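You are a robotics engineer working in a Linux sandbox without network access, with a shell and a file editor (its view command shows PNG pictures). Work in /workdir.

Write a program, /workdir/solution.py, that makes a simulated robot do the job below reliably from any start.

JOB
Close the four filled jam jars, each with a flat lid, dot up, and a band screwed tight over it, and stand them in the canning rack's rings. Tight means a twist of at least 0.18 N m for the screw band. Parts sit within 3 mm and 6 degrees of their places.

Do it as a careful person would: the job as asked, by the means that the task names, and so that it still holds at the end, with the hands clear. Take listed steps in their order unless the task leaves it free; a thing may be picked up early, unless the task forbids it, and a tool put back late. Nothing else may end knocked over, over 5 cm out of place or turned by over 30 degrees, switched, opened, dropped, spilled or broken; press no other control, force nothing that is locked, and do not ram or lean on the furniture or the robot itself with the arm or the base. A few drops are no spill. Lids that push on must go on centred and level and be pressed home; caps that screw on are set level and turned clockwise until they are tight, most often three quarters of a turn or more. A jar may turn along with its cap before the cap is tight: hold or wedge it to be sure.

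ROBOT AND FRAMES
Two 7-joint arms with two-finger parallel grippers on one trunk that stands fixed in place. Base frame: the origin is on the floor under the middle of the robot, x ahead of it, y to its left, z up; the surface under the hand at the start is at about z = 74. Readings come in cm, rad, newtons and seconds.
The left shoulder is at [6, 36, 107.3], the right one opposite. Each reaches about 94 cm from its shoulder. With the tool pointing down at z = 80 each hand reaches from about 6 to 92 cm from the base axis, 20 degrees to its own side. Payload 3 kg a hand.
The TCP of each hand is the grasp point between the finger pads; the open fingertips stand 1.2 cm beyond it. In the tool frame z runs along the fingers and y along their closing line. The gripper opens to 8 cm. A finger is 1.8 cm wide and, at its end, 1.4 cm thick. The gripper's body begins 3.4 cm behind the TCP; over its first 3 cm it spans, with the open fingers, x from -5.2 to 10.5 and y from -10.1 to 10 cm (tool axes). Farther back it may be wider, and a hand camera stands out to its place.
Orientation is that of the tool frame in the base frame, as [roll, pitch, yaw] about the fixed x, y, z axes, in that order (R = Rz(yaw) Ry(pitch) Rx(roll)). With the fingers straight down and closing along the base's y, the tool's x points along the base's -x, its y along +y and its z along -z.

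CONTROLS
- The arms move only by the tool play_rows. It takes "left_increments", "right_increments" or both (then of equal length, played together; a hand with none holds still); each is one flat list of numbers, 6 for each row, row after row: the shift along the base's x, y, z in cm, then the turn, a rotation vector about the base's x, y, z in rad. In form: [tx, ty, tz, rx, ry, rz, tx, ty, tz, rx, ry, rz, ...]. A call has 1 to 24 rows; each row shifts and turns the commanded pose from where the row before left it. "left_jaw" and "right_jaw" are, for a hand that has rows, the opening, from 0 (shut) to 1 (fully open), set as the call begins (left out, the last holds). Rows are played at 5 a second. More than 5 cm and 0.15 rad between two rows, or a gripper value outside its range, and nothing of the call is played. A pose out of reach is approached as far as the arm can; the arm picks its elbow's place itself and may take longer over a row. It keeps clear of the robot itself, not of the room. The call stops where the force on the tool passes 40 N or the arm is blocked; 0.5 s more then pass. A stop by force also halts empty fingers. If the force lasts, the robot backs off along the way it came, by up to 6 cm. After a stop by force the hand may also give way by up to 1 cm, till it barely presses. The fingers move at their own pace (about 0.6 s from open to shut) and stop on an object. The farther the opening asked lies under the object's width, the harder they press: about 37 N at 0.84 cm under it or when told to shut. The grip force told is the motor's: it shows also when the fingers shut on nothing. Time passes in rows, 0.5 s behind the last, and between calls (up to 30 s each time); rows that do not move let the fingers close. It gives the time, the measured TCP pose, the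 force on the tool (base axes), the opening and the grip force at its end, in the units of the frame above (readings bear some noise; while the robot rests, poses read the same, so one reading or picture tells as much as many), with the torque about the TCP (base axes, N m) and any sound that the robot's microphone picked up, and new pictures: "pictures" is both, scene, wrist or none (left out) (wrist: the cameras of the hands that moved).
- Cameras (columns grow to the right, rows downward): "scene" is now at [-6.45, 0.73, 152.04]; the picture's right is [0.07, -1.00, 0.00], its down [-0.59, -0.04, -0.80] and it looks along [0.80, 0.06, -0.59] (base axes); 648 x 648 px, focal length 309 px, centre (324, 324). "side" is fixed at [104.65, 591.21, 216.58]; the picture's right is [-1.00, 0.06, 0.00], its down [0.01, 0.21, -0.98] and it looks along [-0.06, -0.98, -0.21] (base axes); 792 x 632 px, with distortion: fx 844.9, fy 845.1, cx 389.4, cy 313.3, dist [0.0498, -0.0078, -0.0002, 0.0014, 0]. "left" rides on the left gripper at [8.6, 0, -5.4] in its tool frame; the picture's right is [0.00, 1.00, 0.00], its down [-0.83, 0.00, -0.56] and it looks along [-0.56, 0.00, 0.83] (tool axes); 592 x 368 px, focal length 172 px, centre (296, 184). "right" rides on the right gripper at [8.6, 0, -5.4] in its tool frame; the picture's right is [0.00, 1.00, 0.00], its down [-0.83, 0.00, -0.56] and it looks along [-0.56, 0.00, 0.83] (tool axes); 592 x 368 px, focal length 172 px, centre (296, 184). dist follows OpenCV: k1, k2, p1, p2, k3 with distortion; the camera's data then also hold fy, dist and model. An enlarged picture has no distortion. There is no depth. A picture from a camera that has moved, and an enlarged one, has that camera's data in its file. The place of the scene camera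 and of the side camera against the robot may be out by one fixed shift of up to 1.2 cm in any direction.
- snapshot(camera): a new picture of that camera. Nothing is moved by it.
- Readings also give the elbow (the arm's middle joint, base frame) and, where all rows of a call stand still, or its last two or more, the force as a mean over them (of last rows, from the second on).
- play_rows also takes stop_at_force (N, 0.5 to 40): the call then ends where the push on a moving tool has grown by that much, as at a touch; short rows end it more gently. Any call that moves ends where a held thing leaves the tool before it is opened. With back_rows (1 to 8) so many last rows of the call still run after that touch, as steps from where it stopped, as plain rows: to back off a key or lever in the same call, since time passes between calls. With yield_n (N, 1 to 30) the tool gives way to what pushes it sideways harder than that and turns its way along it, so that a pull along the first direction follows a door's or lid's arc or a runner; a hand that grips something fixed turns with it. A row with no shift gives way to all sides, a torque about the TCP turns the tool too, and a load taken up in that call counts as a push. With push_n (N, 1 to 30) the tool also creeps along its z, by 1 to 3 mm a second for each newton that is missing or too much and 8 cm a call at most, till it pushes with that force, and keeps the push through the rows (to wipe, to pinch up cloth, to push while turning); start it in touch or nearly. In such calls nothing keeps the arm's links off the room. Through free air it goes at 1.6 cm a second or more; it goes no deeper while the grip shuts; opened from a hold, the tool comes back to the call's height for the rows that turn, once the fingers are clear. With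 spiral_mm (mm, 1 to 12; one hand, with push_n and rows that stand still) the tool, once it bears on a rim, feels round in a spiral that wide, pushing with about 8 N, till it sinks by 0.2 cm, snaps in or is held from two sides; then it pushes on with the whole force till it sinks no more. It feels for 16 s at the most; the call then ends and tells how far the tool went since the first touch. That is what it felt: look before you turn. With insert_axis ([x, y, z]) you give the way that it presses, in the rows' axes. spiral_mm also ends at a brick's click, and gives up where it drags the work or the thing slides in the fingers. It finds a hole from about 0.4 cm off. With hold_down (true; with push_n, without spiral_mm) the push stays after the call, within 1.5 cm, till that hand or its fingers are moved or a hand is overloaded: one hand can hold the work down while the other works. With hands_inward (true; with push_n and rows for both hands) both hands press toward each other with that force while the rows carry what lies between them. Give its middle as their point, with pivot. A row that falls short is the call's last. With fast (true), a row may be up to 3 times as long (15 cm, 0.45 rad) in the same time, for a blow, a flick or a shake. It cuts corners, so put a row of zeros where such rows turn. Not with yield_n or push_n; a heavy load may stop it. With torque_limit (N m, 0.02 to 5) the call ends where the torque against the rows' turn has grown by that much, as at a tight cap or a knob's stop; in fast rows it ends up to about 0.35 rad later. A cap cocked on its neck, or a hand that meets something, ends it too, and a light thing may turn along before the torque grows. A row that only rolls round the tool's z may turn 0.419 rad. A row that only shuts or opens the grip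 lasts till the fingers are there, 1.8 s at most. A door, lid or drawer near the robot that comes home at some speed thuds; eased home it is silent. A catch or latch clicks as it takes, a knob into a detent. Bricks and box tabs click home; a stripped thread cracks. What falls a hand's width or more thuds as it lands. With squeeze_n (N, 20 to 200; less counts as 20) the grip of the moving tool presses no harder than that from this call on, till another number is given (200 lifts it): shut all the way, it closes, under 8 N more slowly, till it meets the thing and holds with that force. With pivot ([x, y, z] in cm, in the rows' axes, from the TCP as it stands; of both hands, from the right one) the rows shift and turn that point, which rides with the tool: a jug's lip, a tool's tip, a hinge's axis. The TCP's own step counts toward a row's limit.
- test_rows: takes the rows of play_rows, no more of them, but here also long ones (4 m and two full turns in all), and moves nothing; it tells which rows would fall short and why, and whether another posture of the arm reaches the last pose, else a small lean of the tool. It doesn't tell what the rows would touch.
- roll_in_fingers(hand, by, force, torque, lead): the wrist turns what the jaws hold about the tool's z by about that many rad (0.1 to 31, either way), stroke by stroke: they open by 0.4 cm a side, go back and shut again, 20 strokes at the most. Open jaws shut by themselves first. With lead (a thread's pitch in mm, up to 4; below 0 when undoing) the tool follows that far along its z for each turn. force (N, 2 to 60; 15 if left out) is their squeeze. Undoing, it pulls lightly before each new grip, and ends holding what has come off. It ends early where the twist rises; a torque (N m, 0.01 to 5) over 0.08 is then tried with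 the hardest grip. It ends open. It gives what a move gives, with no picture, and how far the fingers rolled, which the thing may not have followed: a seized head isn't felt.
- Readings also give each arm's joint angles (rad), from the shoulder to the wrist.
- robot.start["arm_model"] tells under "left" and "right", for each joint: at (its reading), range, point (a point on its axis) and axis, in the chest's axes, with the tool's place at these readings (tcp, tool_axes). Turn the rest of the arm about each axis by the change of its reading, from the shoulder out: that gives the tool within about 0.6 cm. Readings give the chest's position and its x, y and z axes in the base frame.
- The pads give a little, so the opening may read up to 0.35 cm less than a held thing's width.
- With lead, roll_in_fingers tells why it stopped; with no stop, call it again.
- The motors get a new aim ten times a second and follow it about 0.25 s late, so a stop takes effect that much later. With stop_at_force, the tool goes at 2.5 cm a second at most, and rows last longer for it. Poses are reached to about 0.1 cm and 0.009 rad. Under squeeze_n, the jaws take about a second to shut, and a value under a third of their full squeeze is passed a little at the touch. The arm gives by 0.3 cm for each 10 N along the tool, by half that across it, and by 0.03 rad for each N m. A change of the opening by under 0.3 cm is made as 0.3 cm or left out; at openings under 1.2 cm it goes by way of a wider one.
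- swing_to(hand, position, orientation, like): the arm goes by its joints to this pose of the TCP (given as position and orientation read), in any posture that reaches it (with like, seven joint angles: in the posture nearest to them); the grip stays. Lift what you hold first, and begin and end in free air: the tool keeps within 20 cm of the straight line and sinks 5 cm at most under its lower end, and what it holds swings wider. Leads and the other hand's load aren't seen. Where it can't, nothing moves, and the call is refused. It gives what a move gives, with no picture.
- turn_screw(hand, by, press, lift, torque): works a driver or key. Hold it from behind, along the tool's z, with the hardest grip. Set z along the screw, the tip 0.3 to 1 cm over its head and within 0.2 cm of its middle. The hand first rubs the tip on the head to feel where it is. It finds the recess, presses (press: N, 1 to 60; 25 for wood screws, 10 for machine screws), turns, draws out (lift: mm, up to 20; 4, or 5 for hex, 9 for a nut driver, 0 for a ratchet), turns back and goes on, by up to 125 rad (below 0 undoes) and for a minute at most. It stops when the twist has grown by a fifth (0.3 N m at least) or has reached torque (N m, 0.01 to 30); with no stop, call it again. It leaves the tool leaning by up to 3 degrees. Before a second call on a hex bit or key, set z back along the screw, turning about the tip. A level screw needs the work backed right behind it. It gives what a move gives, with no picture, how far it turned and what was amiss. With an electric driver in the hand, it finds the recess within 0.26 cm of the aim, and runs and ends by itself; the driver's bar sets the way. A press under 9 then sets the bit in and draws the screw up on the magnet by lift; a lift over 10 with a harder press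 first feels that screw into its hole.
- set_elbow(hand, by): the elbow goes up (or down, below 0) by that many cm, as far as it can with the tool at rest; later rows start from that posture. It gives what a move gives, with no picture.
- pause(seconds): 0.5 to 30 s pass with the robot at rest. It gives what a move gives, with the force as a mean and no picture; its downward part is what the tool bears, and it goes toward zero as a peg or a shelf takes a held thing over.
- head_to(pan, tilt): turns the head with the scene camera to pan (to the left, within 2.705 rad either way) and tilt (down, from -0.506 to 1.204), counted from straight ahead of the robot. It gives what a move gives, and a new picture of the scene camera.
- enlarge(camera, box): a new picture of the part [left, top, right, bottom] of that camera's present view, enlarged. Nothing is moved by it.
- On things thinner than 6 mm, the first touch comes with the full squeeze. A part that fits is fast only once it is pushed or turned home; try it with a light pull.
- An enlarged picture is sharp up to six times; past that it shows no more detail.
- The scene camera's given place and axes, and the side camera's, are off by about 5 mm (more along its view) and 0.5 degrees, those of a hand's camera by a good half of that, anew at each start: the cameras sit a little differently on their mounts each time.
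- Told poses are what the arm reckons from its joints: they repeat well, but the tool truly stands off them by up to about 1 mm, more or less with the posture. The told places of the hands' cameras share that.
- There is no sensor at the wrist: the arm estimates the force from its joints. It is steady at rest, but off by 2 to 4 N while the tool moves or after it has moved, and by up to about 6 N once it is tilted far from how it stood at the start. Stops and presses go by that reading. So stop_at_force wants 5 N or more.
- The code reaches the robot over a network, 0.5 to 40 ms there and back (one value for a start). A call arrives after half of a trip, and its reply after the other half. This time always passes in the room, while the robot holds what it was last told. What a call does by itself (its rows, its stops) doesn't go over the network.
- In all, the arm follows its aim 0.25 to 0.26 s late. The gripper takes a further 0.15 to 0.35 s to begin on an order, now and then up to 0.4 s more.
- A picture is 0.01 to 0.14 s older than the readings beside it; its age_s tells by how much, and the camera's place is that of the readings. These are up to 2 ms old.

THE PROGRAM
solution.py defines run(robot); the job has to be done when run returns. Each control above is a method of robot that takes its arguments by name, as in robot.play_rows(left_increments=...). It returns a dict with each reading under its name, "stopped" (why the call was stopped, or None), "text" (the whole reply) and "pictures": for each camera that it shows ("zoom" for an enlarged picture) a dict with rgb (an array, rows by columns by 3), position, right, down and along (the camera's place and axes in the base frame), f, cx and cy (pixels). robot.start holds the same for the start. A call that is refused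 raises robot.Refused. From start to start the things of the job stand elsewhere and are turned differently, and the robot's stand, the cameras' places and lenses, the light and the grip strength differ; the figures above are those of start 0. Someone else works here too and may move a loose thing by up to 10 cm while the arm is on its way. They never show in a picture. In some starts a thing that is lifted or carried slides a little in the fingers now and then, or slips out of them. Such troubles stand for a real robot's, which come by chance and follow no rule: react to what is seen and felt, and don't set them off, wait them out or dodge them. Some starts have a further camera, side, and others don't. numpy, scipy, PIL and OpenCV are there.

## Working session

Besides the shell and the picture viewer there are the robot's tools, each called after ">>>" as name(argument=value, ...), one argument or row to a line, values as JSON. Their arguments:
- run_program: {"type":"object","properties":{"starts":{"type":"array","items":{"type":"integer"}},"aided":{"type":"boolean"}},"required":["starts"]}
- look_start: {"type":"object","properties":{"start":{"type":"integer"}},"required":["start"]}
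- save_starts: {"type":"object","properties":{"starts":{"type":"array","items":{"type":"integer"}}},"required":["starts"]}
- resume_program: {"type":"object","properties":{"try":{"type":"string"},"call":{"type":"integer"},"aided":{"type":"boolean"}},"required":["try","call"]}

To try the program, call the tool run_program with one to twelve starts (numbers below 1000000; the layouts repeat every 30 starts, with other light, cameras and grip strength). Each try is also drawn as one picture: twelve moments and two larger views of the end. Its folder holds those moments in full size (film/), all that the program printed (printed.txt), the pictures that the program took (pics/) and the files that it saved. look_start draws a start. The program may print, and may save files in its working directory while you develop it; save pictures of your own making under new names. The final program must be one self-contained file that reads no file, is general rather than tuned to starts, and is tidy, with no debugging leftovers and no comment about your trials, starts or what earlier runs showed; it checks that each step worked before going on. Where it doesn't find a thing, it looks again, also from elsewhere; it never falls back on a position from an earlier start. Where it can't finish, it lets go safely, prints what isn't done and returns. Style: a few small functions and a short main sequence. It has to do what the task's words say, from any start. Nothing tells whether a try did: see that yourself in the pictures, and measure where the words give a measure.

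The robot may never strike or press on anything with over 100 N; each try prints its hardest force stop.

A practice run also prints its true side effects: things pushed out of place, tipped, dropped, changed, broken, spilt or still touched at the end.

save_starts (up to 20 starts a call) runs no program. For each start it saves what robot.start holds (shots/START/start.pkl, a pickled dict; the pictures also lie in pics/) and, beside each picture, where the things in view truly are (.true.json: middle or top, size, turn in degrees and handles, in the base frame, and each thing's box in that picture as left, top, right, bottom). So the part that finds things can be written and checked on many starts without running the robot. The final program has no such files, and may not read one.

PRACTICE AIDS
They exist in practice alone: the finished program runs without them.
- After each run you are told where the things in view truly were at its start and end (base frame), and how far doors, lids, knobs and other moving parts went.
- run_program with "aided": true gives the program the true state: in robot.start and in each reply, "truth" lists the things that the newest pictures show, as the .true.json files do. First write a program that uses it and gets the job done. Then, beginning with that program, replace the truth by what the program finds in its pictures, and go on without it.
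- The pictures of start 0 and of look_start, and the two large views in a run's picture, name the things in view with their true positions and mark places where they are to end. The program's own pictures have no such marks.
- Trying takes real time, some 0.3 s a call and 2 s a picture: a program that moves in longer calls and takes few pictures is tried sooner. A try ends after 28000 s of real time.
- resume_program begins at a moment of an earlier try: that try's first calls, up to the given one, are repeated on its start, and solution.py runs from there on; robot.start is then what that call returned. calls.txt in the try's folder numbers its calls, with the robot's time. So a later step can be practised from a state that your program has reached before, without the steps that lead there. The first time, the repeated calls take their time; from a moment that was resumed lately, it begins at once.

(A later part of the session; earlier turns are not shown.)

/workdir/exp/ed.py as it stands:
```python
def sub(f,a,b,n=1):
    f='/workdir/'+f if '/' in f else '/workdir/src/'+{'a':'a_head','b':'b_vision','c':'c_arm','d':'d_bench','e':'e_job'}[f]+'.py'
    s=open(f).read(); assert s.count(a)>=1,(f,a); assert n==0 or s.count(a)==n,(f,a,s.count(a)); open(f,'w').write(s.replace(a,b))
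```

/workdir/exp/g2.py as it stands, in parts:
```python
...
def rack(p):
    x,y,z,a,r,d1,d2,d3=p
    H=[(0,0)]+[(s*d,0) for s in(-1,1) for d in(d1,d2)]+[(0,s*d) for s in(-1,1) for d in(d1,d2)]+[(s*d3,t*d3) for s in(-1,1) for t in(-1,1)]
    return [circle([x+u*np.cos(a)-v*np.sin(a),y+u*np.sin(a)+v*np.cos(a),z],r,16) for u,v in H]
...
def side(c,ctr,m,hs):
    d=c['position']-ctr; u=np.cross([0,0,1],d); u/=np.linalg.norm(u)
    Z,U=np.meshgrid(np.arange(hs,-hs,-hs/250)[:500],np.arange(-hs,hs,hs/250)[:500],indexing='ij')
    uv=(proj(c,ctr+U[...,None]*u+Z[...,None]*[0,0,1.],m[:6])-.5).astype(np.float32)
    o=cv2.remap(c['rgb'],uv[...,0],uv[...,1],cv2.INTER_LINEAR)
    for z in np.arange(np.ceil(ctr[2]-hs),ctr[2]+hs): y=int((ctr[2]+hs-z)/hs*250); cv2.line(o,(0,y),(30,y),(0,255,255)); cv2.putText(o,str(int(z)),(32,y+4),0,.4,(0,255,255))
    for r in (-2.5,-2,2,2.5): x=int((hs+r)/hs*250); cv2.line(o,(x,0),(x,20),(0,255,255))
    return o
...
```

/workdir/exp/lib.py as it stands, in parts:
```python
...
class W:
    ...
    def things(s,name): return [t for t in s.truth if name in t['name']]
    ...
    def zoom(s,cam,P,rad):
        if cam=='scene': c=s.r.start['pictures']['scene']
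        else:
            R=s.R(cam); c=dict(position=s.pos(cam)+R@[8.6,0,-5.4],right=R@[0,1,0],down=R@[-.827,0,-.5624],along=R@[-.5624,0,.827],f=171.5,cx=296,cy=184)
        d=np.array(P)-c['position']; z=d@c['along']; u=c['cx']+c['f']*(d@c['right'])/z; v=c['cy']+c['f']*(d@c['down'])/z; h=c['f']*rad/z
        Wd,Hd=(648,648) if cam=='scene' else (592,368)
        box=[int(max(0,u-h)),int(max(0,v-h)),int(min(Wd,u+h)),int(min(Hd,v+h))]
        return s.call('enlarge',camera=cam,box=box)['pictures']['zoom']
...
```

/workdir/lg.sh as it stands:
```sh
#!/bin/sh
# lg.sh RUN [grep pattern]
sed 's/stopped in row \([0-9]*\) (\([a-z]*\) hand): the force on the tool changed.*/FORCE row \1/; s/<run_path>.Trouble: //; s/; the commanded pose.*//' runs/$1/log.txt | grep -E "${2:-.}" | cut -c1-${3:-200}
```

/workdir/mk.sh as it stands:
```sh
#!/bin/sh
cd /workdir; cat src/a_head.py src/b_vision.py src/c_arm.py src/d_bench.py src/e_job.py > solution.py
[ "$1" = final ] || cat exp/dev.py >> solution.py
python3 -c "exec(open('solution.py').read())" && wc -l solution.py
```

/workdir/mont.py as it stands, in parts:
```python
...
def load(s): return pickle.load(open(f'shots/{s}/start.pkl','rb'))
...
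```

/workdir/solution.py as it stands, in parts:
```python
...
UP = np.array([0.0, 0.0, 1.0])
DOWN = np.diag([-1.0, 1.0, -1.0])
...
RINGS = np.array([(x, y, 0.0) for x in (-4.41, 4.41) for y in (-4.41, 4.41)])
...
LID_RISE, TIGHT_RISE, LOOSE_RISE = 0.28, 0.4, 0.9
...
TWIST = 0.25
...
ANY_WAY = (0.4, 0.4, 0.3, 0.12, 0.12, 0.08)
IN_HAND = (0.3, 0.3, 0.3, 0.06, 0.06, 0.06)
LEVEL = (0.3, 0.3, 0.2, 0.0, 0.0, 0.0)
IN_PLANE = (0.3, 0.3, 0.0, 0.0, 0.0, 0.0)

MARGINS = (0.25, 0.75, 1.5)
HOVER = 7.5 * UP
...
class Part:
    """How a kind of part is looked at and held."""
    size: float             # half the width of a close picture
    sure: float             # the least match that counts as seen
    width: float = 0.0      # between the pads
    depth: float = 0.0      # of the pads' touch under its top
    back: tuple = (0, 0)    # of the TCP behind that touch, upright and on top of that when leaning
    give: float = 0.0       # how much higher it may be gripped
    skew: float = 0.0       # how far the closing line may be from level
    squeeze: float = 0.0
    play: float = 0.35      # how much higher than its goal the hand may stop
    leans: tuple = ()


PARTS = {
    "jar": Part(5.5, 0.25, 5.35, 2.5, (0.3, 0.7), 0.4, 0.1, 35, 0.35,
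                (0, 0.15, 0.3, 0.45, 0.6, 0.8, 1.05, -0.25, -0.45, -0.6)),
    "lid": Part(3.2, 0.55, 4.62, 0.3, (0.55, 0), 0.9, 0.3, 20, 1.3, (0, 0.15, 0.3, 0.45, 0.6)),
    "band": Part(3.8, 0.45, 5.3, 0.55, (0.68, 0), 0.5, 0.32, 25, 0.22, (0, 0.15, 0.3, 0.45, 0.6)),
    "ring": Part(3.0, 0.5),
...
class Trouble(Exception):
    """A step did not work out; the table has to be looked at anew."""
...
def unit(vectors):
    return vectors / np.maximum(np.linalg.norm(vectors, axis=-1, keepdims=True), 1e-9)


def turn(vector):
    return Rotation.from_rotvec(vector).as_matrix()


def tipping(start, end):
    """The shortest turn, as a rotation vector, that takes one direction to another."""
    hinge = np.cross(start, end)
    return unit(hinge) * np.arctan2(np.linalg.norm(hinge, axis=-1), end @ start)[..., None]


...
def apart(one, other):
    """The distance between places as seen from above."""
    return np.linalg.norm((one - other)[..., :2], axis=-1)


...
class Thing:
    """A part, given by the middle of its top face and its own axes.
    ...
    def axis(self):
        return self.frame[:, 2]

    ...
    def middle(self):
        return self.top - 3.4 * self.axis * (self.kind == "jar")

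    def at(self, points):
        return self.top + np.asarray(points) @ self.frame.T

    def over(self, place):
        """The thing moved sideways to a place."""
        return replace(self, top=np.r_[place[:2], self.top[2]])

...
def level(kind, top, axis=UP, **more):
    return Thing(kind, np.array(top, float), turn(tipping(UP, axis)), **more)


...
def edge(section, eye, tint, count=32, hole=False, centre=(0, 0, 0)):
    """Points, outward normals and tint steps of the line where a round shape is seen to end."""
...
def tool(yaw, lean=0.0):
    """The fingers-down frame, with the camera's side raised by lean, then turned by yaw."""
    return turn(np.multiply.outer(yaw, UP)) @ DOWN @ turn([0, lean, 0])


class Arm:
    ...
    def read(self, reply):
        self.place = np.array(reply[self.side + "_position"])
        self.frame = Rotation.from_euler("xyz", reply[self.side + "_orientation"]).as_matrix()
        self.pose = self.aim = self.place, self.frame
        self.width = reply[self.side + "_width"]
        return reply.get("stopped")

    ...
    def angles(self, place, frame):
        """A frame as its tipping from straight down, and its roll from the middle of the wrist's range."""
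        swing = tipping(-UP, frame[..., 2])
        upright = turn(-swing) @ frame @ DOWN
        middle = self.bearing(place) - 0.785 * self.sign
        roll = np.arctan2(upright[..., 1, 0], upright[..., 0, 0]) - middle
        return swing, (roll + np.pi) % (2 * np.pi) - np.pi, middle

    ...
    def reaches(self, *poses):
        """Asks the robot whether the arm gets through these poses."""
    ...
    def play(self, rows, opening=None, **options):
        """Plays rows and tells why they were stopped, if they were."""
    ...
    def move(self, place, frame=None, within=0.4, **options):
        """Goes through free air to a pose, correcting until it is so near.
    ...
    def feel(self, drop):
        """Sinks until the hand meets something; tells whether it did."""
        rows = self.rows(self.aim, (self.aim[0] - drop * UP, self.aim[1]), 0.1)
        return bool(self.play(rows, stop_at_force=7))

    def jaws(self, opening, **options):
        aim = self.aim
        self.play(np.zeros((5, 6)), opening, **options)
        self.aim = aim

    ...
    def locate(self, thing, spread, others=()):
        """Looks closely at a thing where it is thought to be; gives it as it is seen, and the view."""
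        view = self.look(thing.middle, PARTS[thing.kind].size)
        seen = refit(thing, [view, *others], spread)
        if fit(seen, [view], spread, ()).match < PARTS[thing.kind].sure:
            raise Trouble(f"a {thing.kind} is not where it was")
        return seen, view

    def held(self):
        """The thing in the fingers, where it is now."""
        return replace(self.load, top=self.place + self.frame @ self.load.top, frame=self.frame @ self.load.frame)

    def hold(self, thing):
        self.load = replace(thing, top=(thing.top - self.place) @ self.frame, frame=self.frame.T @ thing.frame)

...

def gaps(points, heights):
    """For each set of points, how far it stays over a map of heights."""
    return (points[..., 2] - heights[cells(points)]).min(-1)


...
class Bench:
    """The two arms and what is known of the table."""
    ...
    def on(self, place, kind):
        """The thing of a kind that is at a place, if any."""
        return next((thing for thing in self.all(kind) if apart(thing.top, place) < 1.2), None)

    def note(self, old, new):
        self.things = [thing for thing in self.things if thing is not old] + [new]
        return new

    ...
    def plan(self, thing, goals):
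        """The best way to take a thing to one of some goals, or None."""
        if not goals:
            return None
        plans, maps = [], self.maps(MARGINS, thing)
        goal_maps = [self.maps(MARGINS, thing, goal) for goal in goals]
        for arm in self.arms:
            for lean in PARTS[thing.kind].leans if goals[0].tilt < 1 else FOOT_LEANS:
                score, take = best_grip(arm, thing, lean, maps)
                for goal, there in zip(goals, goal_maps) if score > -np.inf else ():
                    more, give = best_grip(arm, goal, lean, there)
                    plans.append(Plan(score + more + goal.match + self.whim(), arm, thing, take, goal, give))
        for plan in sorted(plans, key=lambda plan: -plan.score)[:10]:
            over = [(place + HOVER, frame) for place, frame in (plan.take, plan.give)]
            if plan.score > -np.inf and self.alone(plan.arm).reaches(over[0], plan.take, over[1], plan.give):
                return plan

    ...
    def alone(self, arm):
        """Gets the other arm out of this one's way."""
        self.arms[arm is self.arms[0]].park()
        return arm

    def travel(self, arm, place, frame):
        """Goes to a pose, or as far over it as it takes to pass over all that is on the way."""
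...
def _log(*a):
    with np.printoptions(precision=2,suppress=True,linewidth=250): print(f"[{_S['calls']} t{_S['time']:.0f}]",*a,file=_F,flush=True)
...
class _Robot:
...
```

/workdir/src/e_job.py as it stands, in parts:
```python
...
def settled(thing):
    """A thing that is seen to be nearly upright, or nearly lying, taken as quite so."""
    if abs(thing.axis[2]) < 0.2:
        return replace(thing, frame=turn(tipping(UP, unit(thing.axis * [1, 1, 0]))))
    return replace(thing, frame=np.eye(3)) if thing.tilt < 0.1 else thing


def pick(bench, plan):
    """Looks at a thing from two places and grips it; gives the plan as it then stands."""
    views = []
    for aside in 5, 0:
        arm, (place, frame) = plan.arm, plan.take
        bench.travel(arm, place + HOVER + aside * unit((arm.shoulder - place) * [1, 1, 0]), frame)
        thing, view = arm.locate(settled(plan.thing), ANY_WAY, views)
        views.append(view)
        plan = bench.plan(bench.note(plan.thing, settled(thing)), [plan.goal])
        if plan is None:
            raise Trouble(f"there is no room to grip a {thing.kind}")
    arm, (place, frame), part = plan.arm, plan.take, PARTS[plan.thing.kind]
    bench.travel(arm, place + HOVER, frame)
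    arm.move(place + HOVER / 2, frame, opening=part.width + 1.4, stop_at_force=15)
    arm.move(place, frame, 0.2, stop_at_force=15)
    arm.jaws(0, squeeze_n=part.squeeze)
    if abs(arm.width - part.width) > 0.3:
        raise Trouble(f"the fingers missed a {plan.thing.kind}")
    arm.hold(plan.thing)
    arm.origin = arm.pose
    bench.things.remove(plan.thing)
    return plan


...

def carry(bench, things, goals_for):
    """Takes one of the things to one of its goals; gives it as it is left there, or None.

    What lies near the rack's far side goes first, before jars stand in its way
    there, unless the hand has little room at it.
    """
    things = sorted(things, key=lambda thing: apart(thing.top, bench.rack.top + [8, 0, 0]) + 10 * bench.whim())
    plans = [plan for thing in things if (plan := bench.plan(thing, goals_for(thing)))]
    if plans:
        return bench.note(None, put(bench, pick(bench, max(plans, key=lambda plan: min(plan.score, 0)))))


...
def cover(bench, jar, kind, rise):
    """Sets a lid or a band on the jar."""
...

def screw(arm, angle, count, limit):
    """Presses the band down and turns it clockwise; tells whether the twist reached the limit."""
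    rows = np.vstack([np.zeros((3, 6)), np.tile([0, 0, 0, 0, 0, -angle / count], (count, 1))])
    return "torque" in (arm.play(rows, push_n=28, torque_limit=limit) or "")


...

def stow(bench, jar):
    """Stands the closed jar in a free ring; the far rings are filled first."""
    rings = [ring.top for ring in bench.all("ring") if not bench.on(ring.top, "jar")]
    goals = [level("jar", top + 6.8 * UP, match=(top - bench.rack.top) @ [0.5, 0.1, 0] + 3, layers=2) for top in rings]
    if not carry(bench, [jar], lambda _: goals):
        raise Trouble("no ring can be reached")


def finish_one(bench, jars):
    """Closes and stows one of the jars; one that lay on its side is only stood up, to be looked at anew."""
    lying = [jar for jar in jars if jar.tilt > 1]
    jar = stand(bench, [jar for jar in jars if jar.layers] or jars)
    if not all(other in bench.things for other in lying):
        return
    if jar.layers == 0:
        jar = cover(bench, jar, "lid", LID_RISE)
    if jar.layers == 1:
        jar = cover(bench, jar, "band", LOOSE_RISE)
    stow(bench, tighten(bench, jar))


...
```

View /workdir/v/a.png

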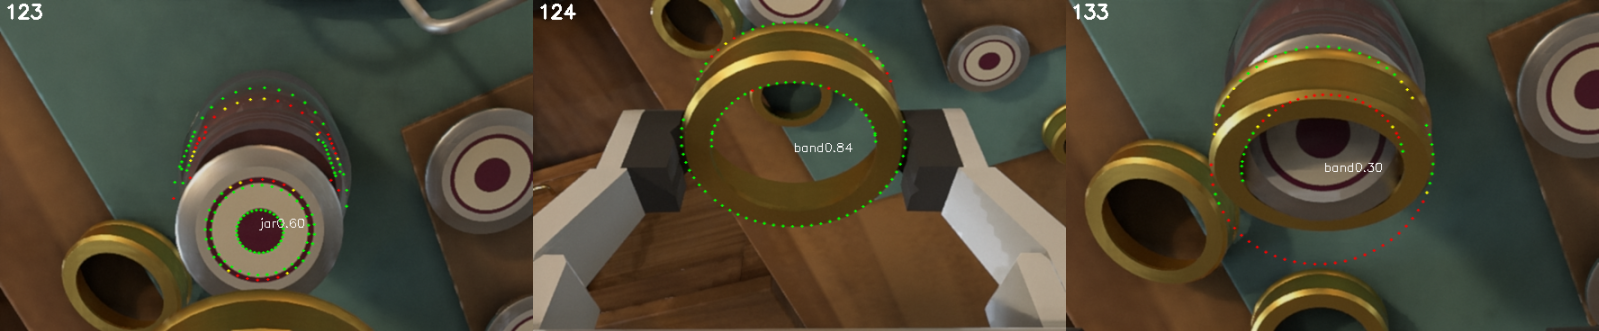

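```bash
cd /workdir && rm -rf src_bak5 && cp -r src src_bak5 && python3 - <<'E'
exec(open('exp/ed.py').read())
s=open('src/e_job.py').read()
def between(a,b): return s[s.index(a):s.index(b)]
s=s.replace(between('def pick(','def carry('),'''def grasp(arm, place, frame, part, room=1.4):
    """Comes down round a part with so much room between the fingers, and shuts them on it."""
    arm.move(place + HOVER / 2, frame, opening=part.width + room, stop_at_force=15)
    arm.move(place, frame, 0.15, stop_at_force=15)
    arm.jaws(0, squeeze_n=part.squeeze)
    if abs(arm.width - part.width) > 0.3:
        raise Trouble("the fingers missed their grip")


def release(arm):
    arm.jaws(arm.width + 1.4)
    arm.load = None
    arm.move(arm.place + HOVER)


def pick(bench, plan):
    """Looks at a thing from two places and grips it; gives the plan as it then stands."""
    views = []
    for aside in 5, 0:
        arm, (place, frame) = plan.arm, plan.take
        bench.travel(arm, place + HOVER + aside * unit((arm.shoulder - place) * [1, 1, 0]), frame)
        thing, view = arm.locate(settled(plan.thing), ANY_WAY, views)
        views.append(view)
        plan = bench.plan(bench.note(plan.thing, settled(thing)), [plan.goal])
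        if plan is None:
            raise Trouble(f"there is no room to grip a {thing.kind}")
    arm, (place, frame) = plan.arm, plan.take
    bench.travel(arm, place + HOVER, frame)
    grasp(arm, place, frame, PARTS[plan.thing.kind])
    arm.hold(plan.thing)
    arm.origin = arm.pose
    bench.things.remove(plan.thing)
    return plan


def line_up(bench, plan):
    """Looks at the held thing and at the jar or ring at its goal; gives the goal and the hand's pose there."""
    arm, goal = plan.arm, plan.goal
    bench.travel(arm, *standoff(*plan.give))
    base = bench.on(goal.top, "jar") or bench.on(goal.top, "ring")
    if base:
        centre = arm.locate(base, LEVEL if base.kind == "jar" else IN_PLANE)[0].top
        bench.note(base, base.over(centre))
        goal = goal.over(centre)
    arm.hold(arm.locate(arm.held(), IN_HAND)[0])
    frame = turn(tipping(arm.held().axis, goal.axis)) @ arm.frame
    return goal, goal.top - frame @ arm.load.top, frame


def put(bench, plan):
    """Sets the held thing down by touch; where it catches, it is lifted and tried a little to one side."""
    arm, part = plan.arm, PARTS[plan.goal.kind]
    for nudge in NUDGES:
        goal, place, frame = line_up(bench, plan)
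        place = place + nudge @ frame.T * [1, 1, 0]
        bench.travel(arm, place + HOVER, frame)
        arm.move(place + 3.0 * UP, frame, 0.15, stop_at_force=15)
        arm.move(place + (part.play + 0.8) * UP, frame, 0.15, stop_at_force=15)
        down = arm.feel(part.play + 1.5) and arm.place[2] < place[2] + part.play
        arm.hold(arm.locate(arm.held(), IN_HAND)[0])
        if down and arm.held().axis @ goal.axis > np.cos(part.slant):
            break
        arm.move(arm.place + HOVER)
    else:
        raise Trouble(f"a {goal.kind} did not come to rest at its height")
    release(arm)
    seen = arm.locate(goal, IN_HAND)[0]
    if np.linalg.norm(seen.middle - goal.middle) > 0.8 or seen.axis @ goal.axis < 0.99:
        raise Trouble(f"a {goal.kind} does not sit right")
    return goal


''')
s=s.replace(between('def screw(','def stow('),'''def hover(bench, jar, roll):
    """Brings the nearer hand straight over the jar, so far from the middle of its wrist's range."""
    arm = min(bench.arms, key=lambda arm: apart(arm.shoulder, jar.top))
    frame = tool(arm.angles(jar.top, DOWN)[2] + roll)
    bench.travel(arm, jar.top + HOVER, frame)
    return arm, frame


def centre_lid(bench, jar):
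    """Pinches lid and neck together, from two sides at least, until the lid lies level in the middle."""
    for pinches in range(5):
        arm, frame = hover(bench, jar, np.pi / 2 * (pinches % 2 - 0.5))
        lid = arm.locate(level("lid", jar.top + LID_RISE * UP), ANY_WAY)[0]
        jar = bench.note(jar, jar.over(lid.top))
        if pinches >= 2 and lid.tilt < PARTS["lid"].slant:
            return jar
        grasp(arm, jar.top + 0.85 * UP, frame, PARTS["lid"], 2.4)
        release(arm)
    raise Trouble("a lid does not lie level")


def screw(arm, angle, count, limit):
    """Presses the band down and turns it clockwise; tells whether the twist reached the limit."""
    rows = np.vstack([np.zeros((3, 6)), np.tile([0, 0, 0, 0, 0, -angle / count], (count, 1))])
    return "torque" in (arm.play(rows, push_n=28, torque_limit=limit) or "")


def free_band(arm, height):
    """Eases the push and opens the fingers; a band that clings to one is gripped and let go again."""
    arm.play(np.zeros((5, 6)), push_n=2)
    for _ in range(5):
        arm.jaws(7.2)
        band = arm.locate(level("band", np.r_[arm.place[:2], height]), [0.6, 0.6, 0.2, 0.02, 0.02, 0])[0]
        if abs((band.top - arm.place) @ arm.frame[:, 1]) < 0.6:
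            arm.move(arm.place + HOVER)
            return band
        arm.jaws(0)
    raise Trouble("a band clings to a finger")


def tighten(bench, jar):
    """Screws the band down stroke by stroke, until it lies low and twice in a row resists the twist.

    The push keeps the jar from turning along until the band is tight. After that
    the strokes are short, for the pads would creep down into the gap under the band.
    """
    band, proofs = level("band", jar.top + LOOSE_RISE * UP), 0
    for _ in range(12):
        arm, frame = hover(bench, jar, 2.4)
        band = arm.locate(band, [0.3, 0.3, 0.3, 0.02, 0.02, 0])[0]
        jar = bench.note(jar, jar.over(band.top))
        low = band.top[2] < jar.top[2] + TIGHT_RISE + 0.2 and band.tilt < PARTS["band"].slant
        if low and proofs >= 2:
            return jar
        grasp(arm, band.top, frame, replace(PARTS["band"], squeeze=200))
        proofs = proofs + 1 if low and screw(arm, 0.6, 12, TWIST) else 0
        screw(arm, *((0.6, 3) if proofs else (4.2, 20)), 0.65)
        band = free_band(arm, band.top[2] - 0.1)
        jar = bench.note(jar, jar.over(band.top))
    raise Trouble("a band did not get tight")


''')
s=s.replace('jar = cover(bench, jar, "band", LOOSE_RISE)','jar = cover(bench, centre_lid(bench, jar), "band", LOOSE_RISE)')
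open('src/e_job.py','w').write(s)
sub('d','''def gaps(''','''def standoff(place, frame):
    """The pose from which the camera sees past a held thing to its goal."""
    return place + HOVER - 12 * max(0, frame[2, 0]) * unit(frame[:, 0] * [1, 1, 0]), frame


def gaps(''')
sub('d','''            over = [(place + HOVER, frame) for place, frame in (plan.take, plan.give)]
            if plan.score > -np.inf and self.alone(plan.arm).reaches(over[0], plan.take, over[1], plan.give):
''','''            way = (plan.take[0] + HOVER, plan.take[1]), plan.take, standoff(*plan.give), plan.give
            if plan.score > -np.inf and self.alone(plan.arm).reaches(*way):
''')
sub('a','''    leans: tuple = ()
''','''    slant: float = 0.06     # how far it may be tipped there
    leans: tuple = ()
''')
sub('a','Part(5.5, 0.25, 5.35, 2.5, (0.3, 0.7), 0.4, 0.1, 35, 0.35,','Part(5.5, 0.2, 5.35, 2.5, (0.3, 0.7), 0.4, 0.1, 35, 0.35, 0.14,')
sub('a','Part(3.2, 0.55, 4.62, 0.3, (0.55, 0), 0.9, 0.3, 20, 1.3, (','Part(3.2, 0.55, 4.62, 0.15, (0.7, 0.2), 0.6, 0.3, 20, 1.1, 0.07, (')
sub('a','25, 0.22, (0,','25, 0.22, 0.06, (0,')
sub('a','''MARGINS = (0.25''','''# Where a thing is aimed at in turn, in the tool's axes, if it catches on an edge.
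NUDGES = 0.15 * np.array([(0, 0, 0), (0, 1, 0), (0, -1, 0), (1, 0.5, 0), (-1, -0.5, 0), (1, -0.5, 0), (-1, 0.5, 0)])

MARGINS = (0.25''')
E
./mk.sh && cat >> solution.py <<'E'
def run(robot):
    global _F
    _F=open('log.txt','w'); robot=_Robot(robot); bench=Bench(robot)
    S=_pk.load(open('/workdir/runs/026_start18/survey1.pkl','rb'))
    bench.ground=S['ground']; T=[Thing(**t) for t in S['things']]; bench.rack=T[-1]; bench.calibrated=True
    for a,(m,g) in zip(bench.arms,S['arms']): a.mount,a.green=m,g
    jar=level('jar',[71.74,-4.64,81.6],layers=1)
    bench.things=[t for t in T[:-1] if apart(t.top,np.array([84.4,25.7,0]))>2 and apart(t.top,np.array([87.2,-7.6,0]))>2]+[level('ring',top) for top in bench.rack.at(RINGS)]+[jar]
    jar=cover(bench,centre_lid(bench,jar),'band',LOOSE_RISE)
    tighten(bench,jar)
E
sed -n 100,106p runs/026_start18/calls.txt
```

```text
1117 solution.py
100 202.2 s play_rows
101 203.9 s play_rows
102 205.0 s play_rows
103 205.0 s enlarge
104 206.3 s play_rows
105 210.2 s play_rows
106 211.6 s swing_to
```

>>> resume_program(
  try="026_start18",
  call=102,
  aided=true,
)

```text
start 18: the program crashed; ended at 219 s after 5 calls; force stops 0; side effects: jam lid0 is still touched; jam jar1 is still touched; picture: runs/027_start18/film.png
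truly, at the start (base frame, cm): canning rack middle [79.2, 8.3, 77.2], turned -86.0 degrees; filled jam jar middle [68.5, 24.7, 78.2], turned 142.0 degrees; flat jar lid middle [87.2, -7.6, 76.7], turned -86.0 degrees; filled jam jar middle [84.4, 25.7, 78.2], turned -89.0 degrees; flat jar lid middle [87.8, -15.6, 76.7], turned -86.0 degrees; filled jam jar middle [64.5, 14.3, 78.2], turned -173.0 degrees; flat jar lid middle [79.2, -8.2, 76.7], turned -86.0 degrees; filled jam jar middle [78.4, 36.4, 78.2], turned 41.0 degrees; flat jar lid middle [79.8, -16.2, 76.7], turned -86.0 degrees; screw band middle [85.7, -25.9, 75.5], turned 53.0 degrees; screw band middle [63.6, 2.5, 75.4], turned 178.0 degrees; screw band middle [67.7, -15.3, 75.5], turned 100.0 degrees; screw band middle [64.2, -8.4, 75.3], turned 97.0 degrees; lid stand middle [83.5, -11.9, 75.6], turned -86.0 degrees; canning board middle [77.0, 8.2, 74.4], turned -86.0 degrees
truly, at the end (base frame, cm): canning rack middle [79.2, 8.3, 77.2], turned -86.0 degrees; filled jam jar middle [68.5, 24.7, 78.2], turned 142.0 degrees; flat jar lid middle [71.5, -5.5, 81.8], turned -171.0 degrees; filled jam jar middle [71.8, -5.0, 78.3], turned -95.0 degrees; flat jar lid middle [87.8, -15.6, 76.7], turned -86.0 degrees; filled jam jar middle [64.5, 14.3, 78.2], turned -173.0 degrees; flat jar lid middle [79.2, -8.2, 76.7], turned -86.0 degrees; filled jam jar middle [78.4, 36.4, 78.2], turned 41.0 degrees; flat jar lid middle [79.8, -16.2, 76.7], turned -86.0 degrees; screw band middle [85.7, -25.9, 75.5], turned 53.0 degrees; screw band middle [63.6, 2.5, 75.4], turned 178.0 degrees; screw band middle [67.7, -15.3, 75.5], turned 100.0 degrees; screw band middle [64.2, -8.4, 75.3], turned 97.0 degrees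; lid stand middle [83.5, -11.9, 75.6], turned -86.0 degrees; canning board middle [77.0, 8.2, 74.4], turned -86.0 degrees; canning leaflet middle [105.6, 11.1, 87.3], turned -92.0 degrees
Traceback (most recent call last):
  File "solution.py", line 1126, in run
    jar=cover(bench,centre_lid(bench,jar),'band',LOOSE_RISE)
                    ~~~~~~~~~~^^^^^^^^^^^
  File "solution.py", line 949, in centre_lid
    grasp(arm, jar.top + 0.85 * UP, frame, PARTS["lid"], 2.4)
    ~~~~~^^^^^^^^^^^^^^^^^^^^^^^^^^^^^^^^^^^^^^^^^^^^^^^^^^^^
  File "solution.py", line 814, in grasp
    raise Trouble("the fingers missed their grip")
<run_path>.Trouble: the fingers missed their grip
```

```bash
cd /workdir && ./lg.sh 027_start18; ls runs/027_start18/film runs/027_start18/pics | tail -20
```

```text
[2 t208]    seen lid[71.49, -5.28, 81.93] t11.2 m0.91 d [-0.25 -0.64  0.05]  | err [0.06, 0.07, -0.05] t12
[5 t219] TROUBLE the fingers missed their grip
runs/027_start18/film:
00_0s.png
01_14s.png
02_33s.png
03_50s.png
04_66s.png
05_83s.png
06_124s.png
07_138s.png
08_154s.png
09_175s.png
10_197s.png
11_219s.png

runs/027_start18/pics:
126_zoom.json
126_zoom.png
```

```bash
cd /workdir && cat > exp/t_pinch.py <<'E'
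def run(robot):
    global _F
    _F=open('log.txt','w'); robot=_Robot(robot); bench=Bench(robot)
    S=_pk.load(open('/workdir/runs/026_start18/survey1.pkl','rb'))
    bench.ground=S['ground']; T=[Thing(**t) for t in S['things']]; bench.rack=T[-1]; bench.calibrated=True
    for a,(m,g) in zip(bench.arms,S['arms']): a.mount,a.green=m,g
    jar=level('jar',[71.74,-4.64,81.6],layers=1)
    bench.things=[t for t in T[:-1] if apart(t.top,np.array([84.4,25.7,0]))>2 and apart(t.top,np.array([87.2,-7.6,0]))>2]+[level('ring',top) for top in bench.rack.at(RINGS)]+[jar]
    def tr(arm):
        r=robot.enlarge(camera=arm.side,box=[176,130,416,290]); _log('w',arm.width,arm.place,[(x['name'],x['centre'],x['tilt']) for x in r['truth'] if apart(np.array(x['centre']),jar.top)<2.5])
    for k in range(4):
        arm, frame = hover(bench, jar, np.pi / 2 * (k % 2 - 0.5))
        lid = arm.locate(level("lid", jar.top + LID_RISE * UP), ANY_WAY)[0]
        _log('closing line',frame[:,1],'axis',lid.axis)
        try: grasp(arm, jar.top + 0.85 * UP, frame, PARTS["lid"], 2.4)
        except Trouble: pass
        tr(arm); release(arm); tr(arm)
E
./mk.sh && cat exp/t_pinch.py >> solution.py
```

```text
1117 solution.py
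```

>>> resume_program(
  try="026_start18",
  call=102,
  aided=true,
)

```text
start 18: the program ran to its end; ended at 273 s after 36 calls; force stops 0; side effects: none; picture: runs/028_start18/film.png
truly, at the start (base frame, cm): canning rack middle [79.2, 8.3, 77.2], turned -86.0 degrees; filled jam jar middle [68.5, 24.7, 78.2], turned 142.0 degrees; flat jar lid middle [87.2, -7.6, 76.7], turned -86.0 degrees; filled jam jar middle [84.4, 25.7, 78.2], turned -89.0 degrees; flat jar lid middle [87.8, -15.6, 76.7], turned -86.0 degrees; filled jam jar middle [64.5, 14.3, 78.2], turned -173.0 degrees; flat jar lid middle [79.2, -8.2, 76.7], turned -86.0 degrees; filled jam jar middle [78.4, 36.4, 78.2], turned 41.0 degrees; flat jar lid middle [79.8, -16.2, 76.7], turned -86.0 degrees; screw band middle [85.7, -25.9, 75.5], turned 53.0 degrees; screw band middle [63.6, 2.5, 75.4], turned 178.0 degrees; screw band middle [67.7, -15.3, 75.5], turned 100.0 degrees; screw band middle [64.2, -8.4, 75.3], turned 97.0 degrees; lid stand middle [83.5, -11.9, 75.6], turned -86.0 degrees; canning board middle [77.0, 8.2, 74.4], turned -86.0 degrees
truly, at the end (base frame, cm): canning rack middle [79.2, 8.3, 77.2], turned -86.0 degrees; filled jam jar middle [68.5, 24.7, 78.2], turned 142.0 degrees; flat jar lid middle [71.7, -4.9, 81.7], turned -175.0 degrees; filled jam jar middle [71.8, -4.7, 78.2], turned -89.0 degrees; flat jar lid middle [87.8, -15.6, 76.7], turned -86.0 degrees; filled jam jar middle [64.5, 14.3, 78.2], turned -173.0 degrees; flat jar lid middle [79.2, -8.2, 76.7], turned -86.0 degrees; filled jam jar middle [78.4, 36.4, 78.2], turned 41.0 degrees; flat jar lid middle [79.8, -16.2, 76.7], turned -86.0 degrees; screw band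 middle [85.7, -25.9, 75.5], turned 53.0 degrees; screw band middle [63.6, 2.5, 75.4], turned 178.0 degrees; screw band middle [67.7, -15.3, 75.5], turned 100.0 degrees; screw band middle [64.2, -8.4, 75.3], turned 97.0 degrees; lid stand middle [83.5, -11.9, 75.6], turned -86.0 degrees; canning board middle [77.0, 8.2, 74.4], turned -86.0 degrees; canning leaflet middle [105.6, 11.1, 87.3], turned -92.0 degrees
```

```bash
cd /workdir && ./lg.sh 028_start18 . 260; python3 - <<'E'
import glob
from PIL import Image
fs=sorted(glob.glob('/workdir/runs/028_start18/pics/*zoom.png'))[:6]
W=Image.new('RGB',(1500,680))
for i,f in enumerate(fs): W.paste(Image.open(f).resize((500,340)),((i%3)*500,(i//3)*340))
W.save('/workdir/v/a.png')
E
```

```text
[2 t208]    seen lid[71.49, -5.28, 81.94] t11.3 m0.91 d [-0.25 -0.64  0.06]  | err [0.06, 0.07, -0.03] t12
[2 t208] closing line [-0.43  0.9   0.  ] axis [0.1  0.17 0.98]
[6 t219] w 4.76 [71.74 -4.65 82.45] [('flat jar lid', [71.3, -4.9, 81.8], 8), ('filled jam jar', [71.7, -4.7, 78.2], 1)]
[9 t222] w 6.16 [71.75 -4.63 90.01] [('flat jar lid', [71.4, -5.1, 81.7], 7), ('filled jam jar', [71.8, -4.7, 78.2], 0)]
[11 t225]    seen lid[71.37, -5.0, 81.94] t6.9 m0.93 d [-0.37 -0.36  0.06]  | err [-0.05, 0.08, -0.04] t7
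[11 t225] closing line [-0.9  -0.43  0.  ] axis [0.08 0.09 0.99]
[15 t236] w 4.84 [71.68 -4.68 82.45] [('flat jar lid', [71.7, -4.9, 81.7], 6), ('filled jam jar', [71.8, -4.7, 78.2], 0)]
[18 t239] w 6.24 [71.66 -4.62 90.05] [('flat jar lid', [71.6, -5.0, 81.7], 4), ('filled jam jar', [71.8, -4.7, 78.2], 0)]
[20 t242]    seen lid[71.64, -4.92, 81.9] t3.6 m0.96 d [-0.1  -0.28  0.02]  | err [0.04, 0.07, -0.08] t4
[20 t242] closing line [-0.43  0.9   0.  ] axis [0.03 0.06 1.  ]
[24 t253] w 4.79 [71.76 -4.73 82.46] [('flat jar lid', [71.6, -4.9, 81.7], 5), ('filled jam jar', [71.8, -4.7, 78.2], 0)]
[27 t256] w 6.19 [71.73 -4.78 90.04] [('flat jar lid', [71.6, -4.9, 81.7], 4), ('filled jam jar', [71.8, -4.7, 78.2], 0)]
[29 t259]    seen lid[71.55, -4.88, 81.92] t3.8 m0.93 d [-0.19 -0.24  0.04]  | err [-0.06, 0.01, -0.06] t4
[29 t259] closing line [-0.9  -0.43  0.  ] axis [0.03 0.06 1.  ]
[33 t270] w 4.84 [71.7  -4.66 82.5 ] [('flat jar lid', [71.7, -4.9, 81.7], 5), ('filled jam jar', [71.8, -4.7, 78.2], 0)]
[36 t273] w 6.24 [71.7  -4.63 90.1 ] [('flat jar lid', [71.7, -4.9, 81.7], 4), ('filled jam jar', [71.8, -4.7, 78.2], 0)]
```

View /workdir/v/a.png

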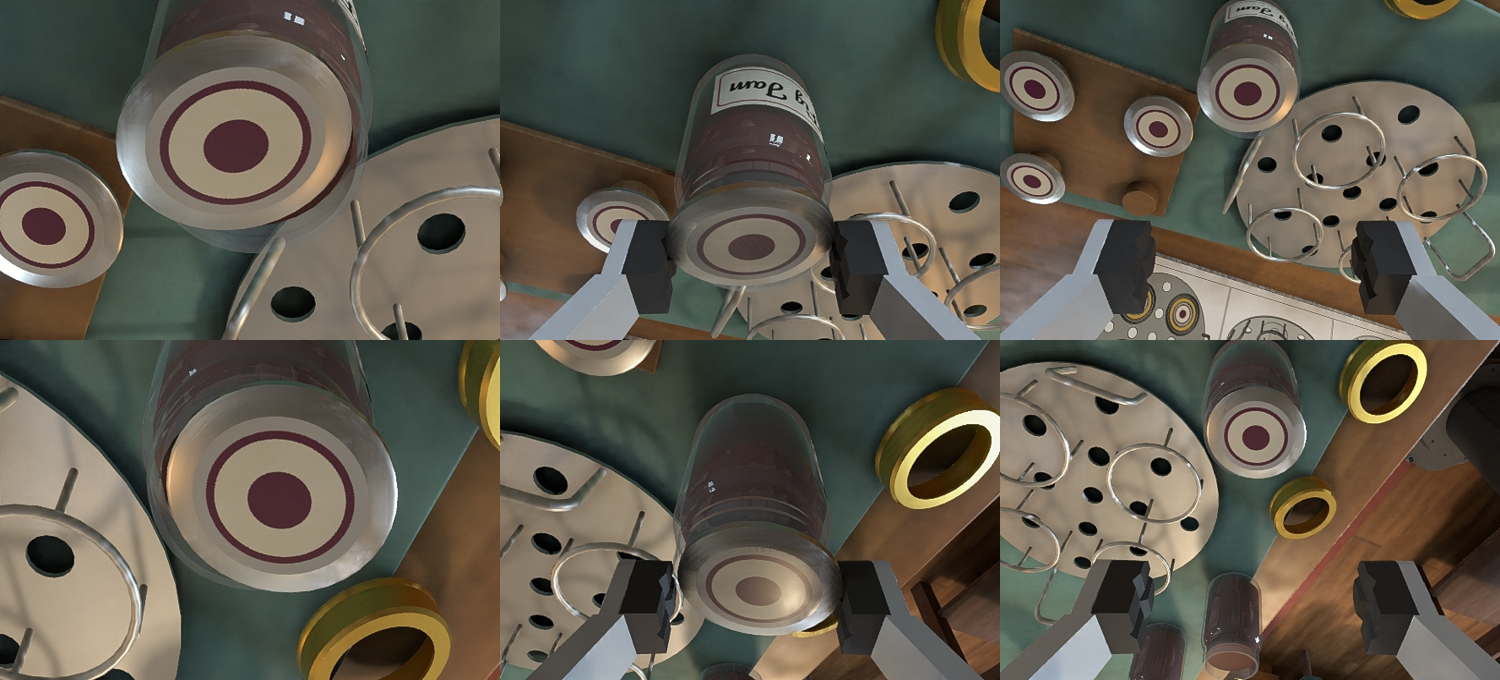

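```bash
cd /workdir && python3 - <<'E'
s=open('src/e_job.py').read()
def between(a,b): return s[s.index(a):s.index(b)]
s=s.replace(between('def hover(','def screw('),'''def nearer(bench, jar):
    """The arm that is nearer to the jar, and the yaw in the middle of its wrist's range there."""
    arm = min(bench.arms, key=lambda arm: apart(arm.shoulder, jar.top))
    return arm, arm.angles(jar.top, DOWN)[2]


def level_lid(bench, jar):
    """Makes sure that the lid lies level; if it dips into the mouth, the fingertips move it toward the dip."""
    arm, middle = nearer(bench, jar)
    for _ in range(5):
        bench.travel(arm, jar.top + HOVER, tool(middle))
        lid = arm.locate(level("lid", jar.top + LID_RISE * UP), ANY_WAY)[0]
        if lid.tilt < PARTS["lid"].slant:
            return bench.note(jar, jar.over(lid.top))
        aside = np.arctan2(lid.axis[1], lid.axis[0]) - middle
        frame = tool(middle + (aside + np.pi / 2) % np.pi - np.pi / 2)
        place = np.r_[lid.top[:2], jar.top[2] + 1.3]
        bench.travel(arm, place + HOVER, frame)
        grasp(arm, place, frame, PARTS["lid"])
        arm.move(place + 0.4 * UP)
        arm.move(place + 3.7 * lid.axis * [1, 1, 0] + 0.3 * UP, within=0.15)
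        release(arm)
    raise Trouble("a lid does not lie level")


''')
s=s.replace('centre_lid(','level_lid(').replace('''    band, proofs = level("band", jar.top + LOOSE_RISE * UP), 0
''','''    arm, middle = nearer(bench, jar)
    frame, band, proofs = tool(middle + 2.4), level("band", jar.top + LOOSE_RISE * UP), 0
''').replace('''        arm, frame = hover(bench, jar, 2.4)
''','''        bench.travel(arm, jar.top + HOVER, frame)
''').replace('''def grasp(arm, place, frame, part, room=1.4):
    """Comes down round a part with so much room between the fingers, and shuts them on it."""
    arm.move(place + HOVER / 2, frame, opening=part.width + room,''','''def grasp(arm, place, frame, part):
    """Comes down round a part and shuts the fingers on it."""
    arm.move(place + HOVER / 2, frame, opening=part.width + 1.4,''')
open('src/e_job.py','w').write(s)
t=open('exp/t_pinch.py').read()
t=t[:t.index('    def tr(')]+'''    jar=cover(bench,level_lid(bench,jar),'band',LOOSE_RISE)
    tighten(bench,jar)
'''
open('exp/t_pinch.py','w').write(t)
exec(open('exp/ed.py').read())
sub('a','20, 1.1, 0.07, (','20, 1.1, 0.05, (')
E
./mk.sh && cat exp/t_pinch.py >> solution.py
```

```text
1122 solution.py
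```

>>> resume_program(
  try="026_start18",
  call=102,
  aided=true,
)

```text
start 18: the program ran to its end; ended at 364 s after 96 calls; force stops 0; side effects: none; picture: runs/029_start18/film.png
truly, at the start (base frame, cm): canning rack middle [79.2, 8.3, 77.2], turned -86.0 degrees; filled jam jar middle [68.5, 24.7, 78.2], turned 142.0 degrees; flat jar lid middle [87.2, -7.6, 76.7], turned -86.0 degrees; filled jam jar middle [84.4, 25.7, 78.2], turned -89.0 degrees; flat jar lid middle [87.8, -15.6, 76.7], turned -86.0 degrees; filled jam jar middle [64.5, 14.3, 78.2], turned -173.0 degrees; flat jar lid middle [79.2, -8.2, 76.7], turned -86.0 degrees; filled jam jar middle [78.4, 36.4, 78.2], turned 41.0 degrees; flat jar lid middle [79.8, -16.2, 76.7], turned -86.0 degrees; screw band middle [85.7, -25.9, 75.5], turned 53.0 degrees; screw band middle [63.6, 2.5, 75.4], turned 178.0 degrees; screw band middle [67.7, -15.3, 75.5], turned 100.0 degrees; screw band middle [64.2, -8.4, 75.3], turned 97.0 degrees; lid stand middle [83.5, -11.9, 75.6], turned -86.0 degrees; canning board middle [77.0, 8.2, 74.4], turned -86.0 degrees
truly, at the end (base frame, cm): canning rack middle [79.2, 8.4, 77.2], turned -86.0 degrees; filled jam jar middle [68.5, 24.7, 78.2], turned 142.0 degrees; flat jar lid middle [73.3, -4.0, 81.6], turned 59.0 degrees; filled jam jar middle [73.2, -3.9, 78.2], turned 140.0 degrees; flat jar lid middle [87.8, -15.6, 76.7], turned -86.0 degrees; filled jam jar middle [64.6, 14.3, 78.2], turned -173.0 degrees; flat jar lid middle [79.3, -8.2, 76.7], turned -86.0 degrees; filled jam jar middle [78.4, 36.4, 78.2], turned 41.0 degrees; flat jar lid middle [79.8, -16.2, 76.7], turned -86.0 degrees; screw band middle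 [85.8, -25.9, 75.5], turned 53.0 degrees; screw band middle [73.2, -3.9, 81.3], turned -119.0 degrees; screw band middle [67.7, -15.3, 75.5], turned 100.0 degrees; screw band middle [64.2, -8.4, 75.3], turned 97.0 degrees; lid stand middle [83.5, -11.9, 75.6], turned -86.0 degrees; canning board middle [77.0, 8.2, 74.4], turned -86.0 degrees; canning leaflet middle [105.6, 11.1, 87.3], turned -92.0 degrees
```

```bash
cd /workdir && ./lg.sh 029_start18 . 170
```

```text
[2 t207]    seen lid[71.41, -5.21, 81.91] t11.1 m0.95 d [-0.33 -0.57  0.03]  | err [-0.01, 0.14, -0.07] t12
[13 t223]    seen lid[71.64, -4.68, 81.86] t0.1 m0.96 d [-0.1  -0.04 -0.02]  | err [-0.06, 0.02, -0.02] t0
[20 t230] PICK band[63.61, 2.55, 76.22] t0.0 m0.54 left lean 0 to [71.64 -4.68 82.5 ] score 10.0
[22 t234]    seen band[63.48, 2.39, 76.16] t13.8 m0.85 d [-0.13 -0.15 -0.06]  | err [0.05, -0.08, 0.08] t15
[25 t236]    seen band[63.5, 2.36, 76.11] t13.9 m0.83 d [ 0.01 -0.03 -0.05]  | err [0.06, -0.11, 0.04] t15
[30 t244]   held left w 5.29 lean 9 at [63.55  2.28 76.25] miss [ 0.01 -0.01 -0.01]
[33 t249]    seen jar*[71.66, -4.78, 81.65] t0.0 m0.79 d [ 0.02 -0.1   0.05]  | err [-0.04, -0.08, 0.05] t0
[34 t249]    seen band[71.07, -6.24, 90.06] t2.5 m0.87 d [0.02 0.13 0.09]  | err [-0.03, -0.07, 0.06] t2
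[38 t258]   felt True [71.54 -4.95 82.62] sank 0.93 F [1.4, 1.1, 2.5]
[39 t258]    seen band[71.67, -4.71, 82.55] t0.3 m0.82 d [ 0.06  0.   -0.05]  | err [-0.04, -0.11, 0.05] t0
[42 t262]    seen band[71.69, -4.79, 82.39] t0.8 m0.83 d [ 0.03 -0.01 -0.11]  | err [-0.02, -0.19, -0.11] t0
[48 t274]    seen band[71.59, -4.74, 82.41] t0.9 m0.76 d [-0.07  0.05 -0.09]  | err [-0.11, -0.13, -0.09] t0
[53 t287]   screw False turned 4.19 [71.97 -4.62 82.06] w 5.21 F [-5.1, -0.7, 28.7] Tz 0.0
[56 t290]    seen band[71.7, -4.67, 82.19] t0.7 m0.83 d [ 0.03  0.13 -0.12]  | err [0.11, -0.07, -0.01] t0
[60 t299]    seen band[71.57, -4.59, 82.31] t0.6 m0.79 d [-0.14  0.08  0.11]  | err [-0.04, 0.0, 0.11] t0
[65 t312]   screw False turned 4.18 [72.09 -4.41 81.6 ] w 5.21 F [-1.5, -1.8, 25.8] Tz 0.22
[68 t315]    seen band[71.74, -4.7, 82.01] t0.8 m0.89 d [ 0.17 -0.15 -0.2 ]  | err [0.05, -0.11, 0.01] t0
[72 t324]    seen band[71.63, -4.68, 81.96] t0.6 m0.79 d [-0.11  0.03 -0.05]  | err [-0.07, -0.07, -0.04] t0
[77 t334]    play_rows {'push_n': 28, 'torque_limit': 0.25} stopped in row 8 (right hand): the torque grew by the amount asked
[77 t334]   screw True turned 0.21 [71.84 -4.27 81.82] w 5.26 F [-0.4, -2.2, 2.0] Tz -0.02
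[78 t336]   screw False turned 0.59 [72.45 -4.28 81.82] w 5.26 F [5.1, -3.1, 26.4] Tz 0.27
[81 t340]    seen band[72.45, -4.32, 81.98] t0.8 m0.87 d [ 0.49 -0.19  0.12]  | err [-0.15, -0.01, -0.02] t0
[85 t344]    seen band[72.49, -4.35, 81.91] t0.7 m0.77 d [ 0.04 -0.03 -0.07]  | err [-0.1, -0.04, -0.09] t0
[89 t355]    play_rows {'push_n': 28, 'torque_limit': 0.25} stopped in row 10 (right hand): the torque grew by the amount asked
[89 t355]   screw True turned 0.27 [72.68 -3.87 81.81] w 5.24 F [0.8, -0.6, 1.0] Tz 0.21
[90 t357]   screw False turned 0.59 [73.2  -3.83 81.82] w 5.24 F [0.9, -3.7, 25.6] Tz 0.28
[93 t361]    seen band[73.08, -3.9, 81.99] t0.5 m0.94 d [ 0.24 -0.14  0.18]  | err [-0.12, -0.0, -0.01] t0
[96 t364]    seen band[73.14, -3.98, 81.91] t0.4 m0.77 d [ 0.06 -0.08 -0.08]  | err [-0.06, -0.08, -0.09] t0
```

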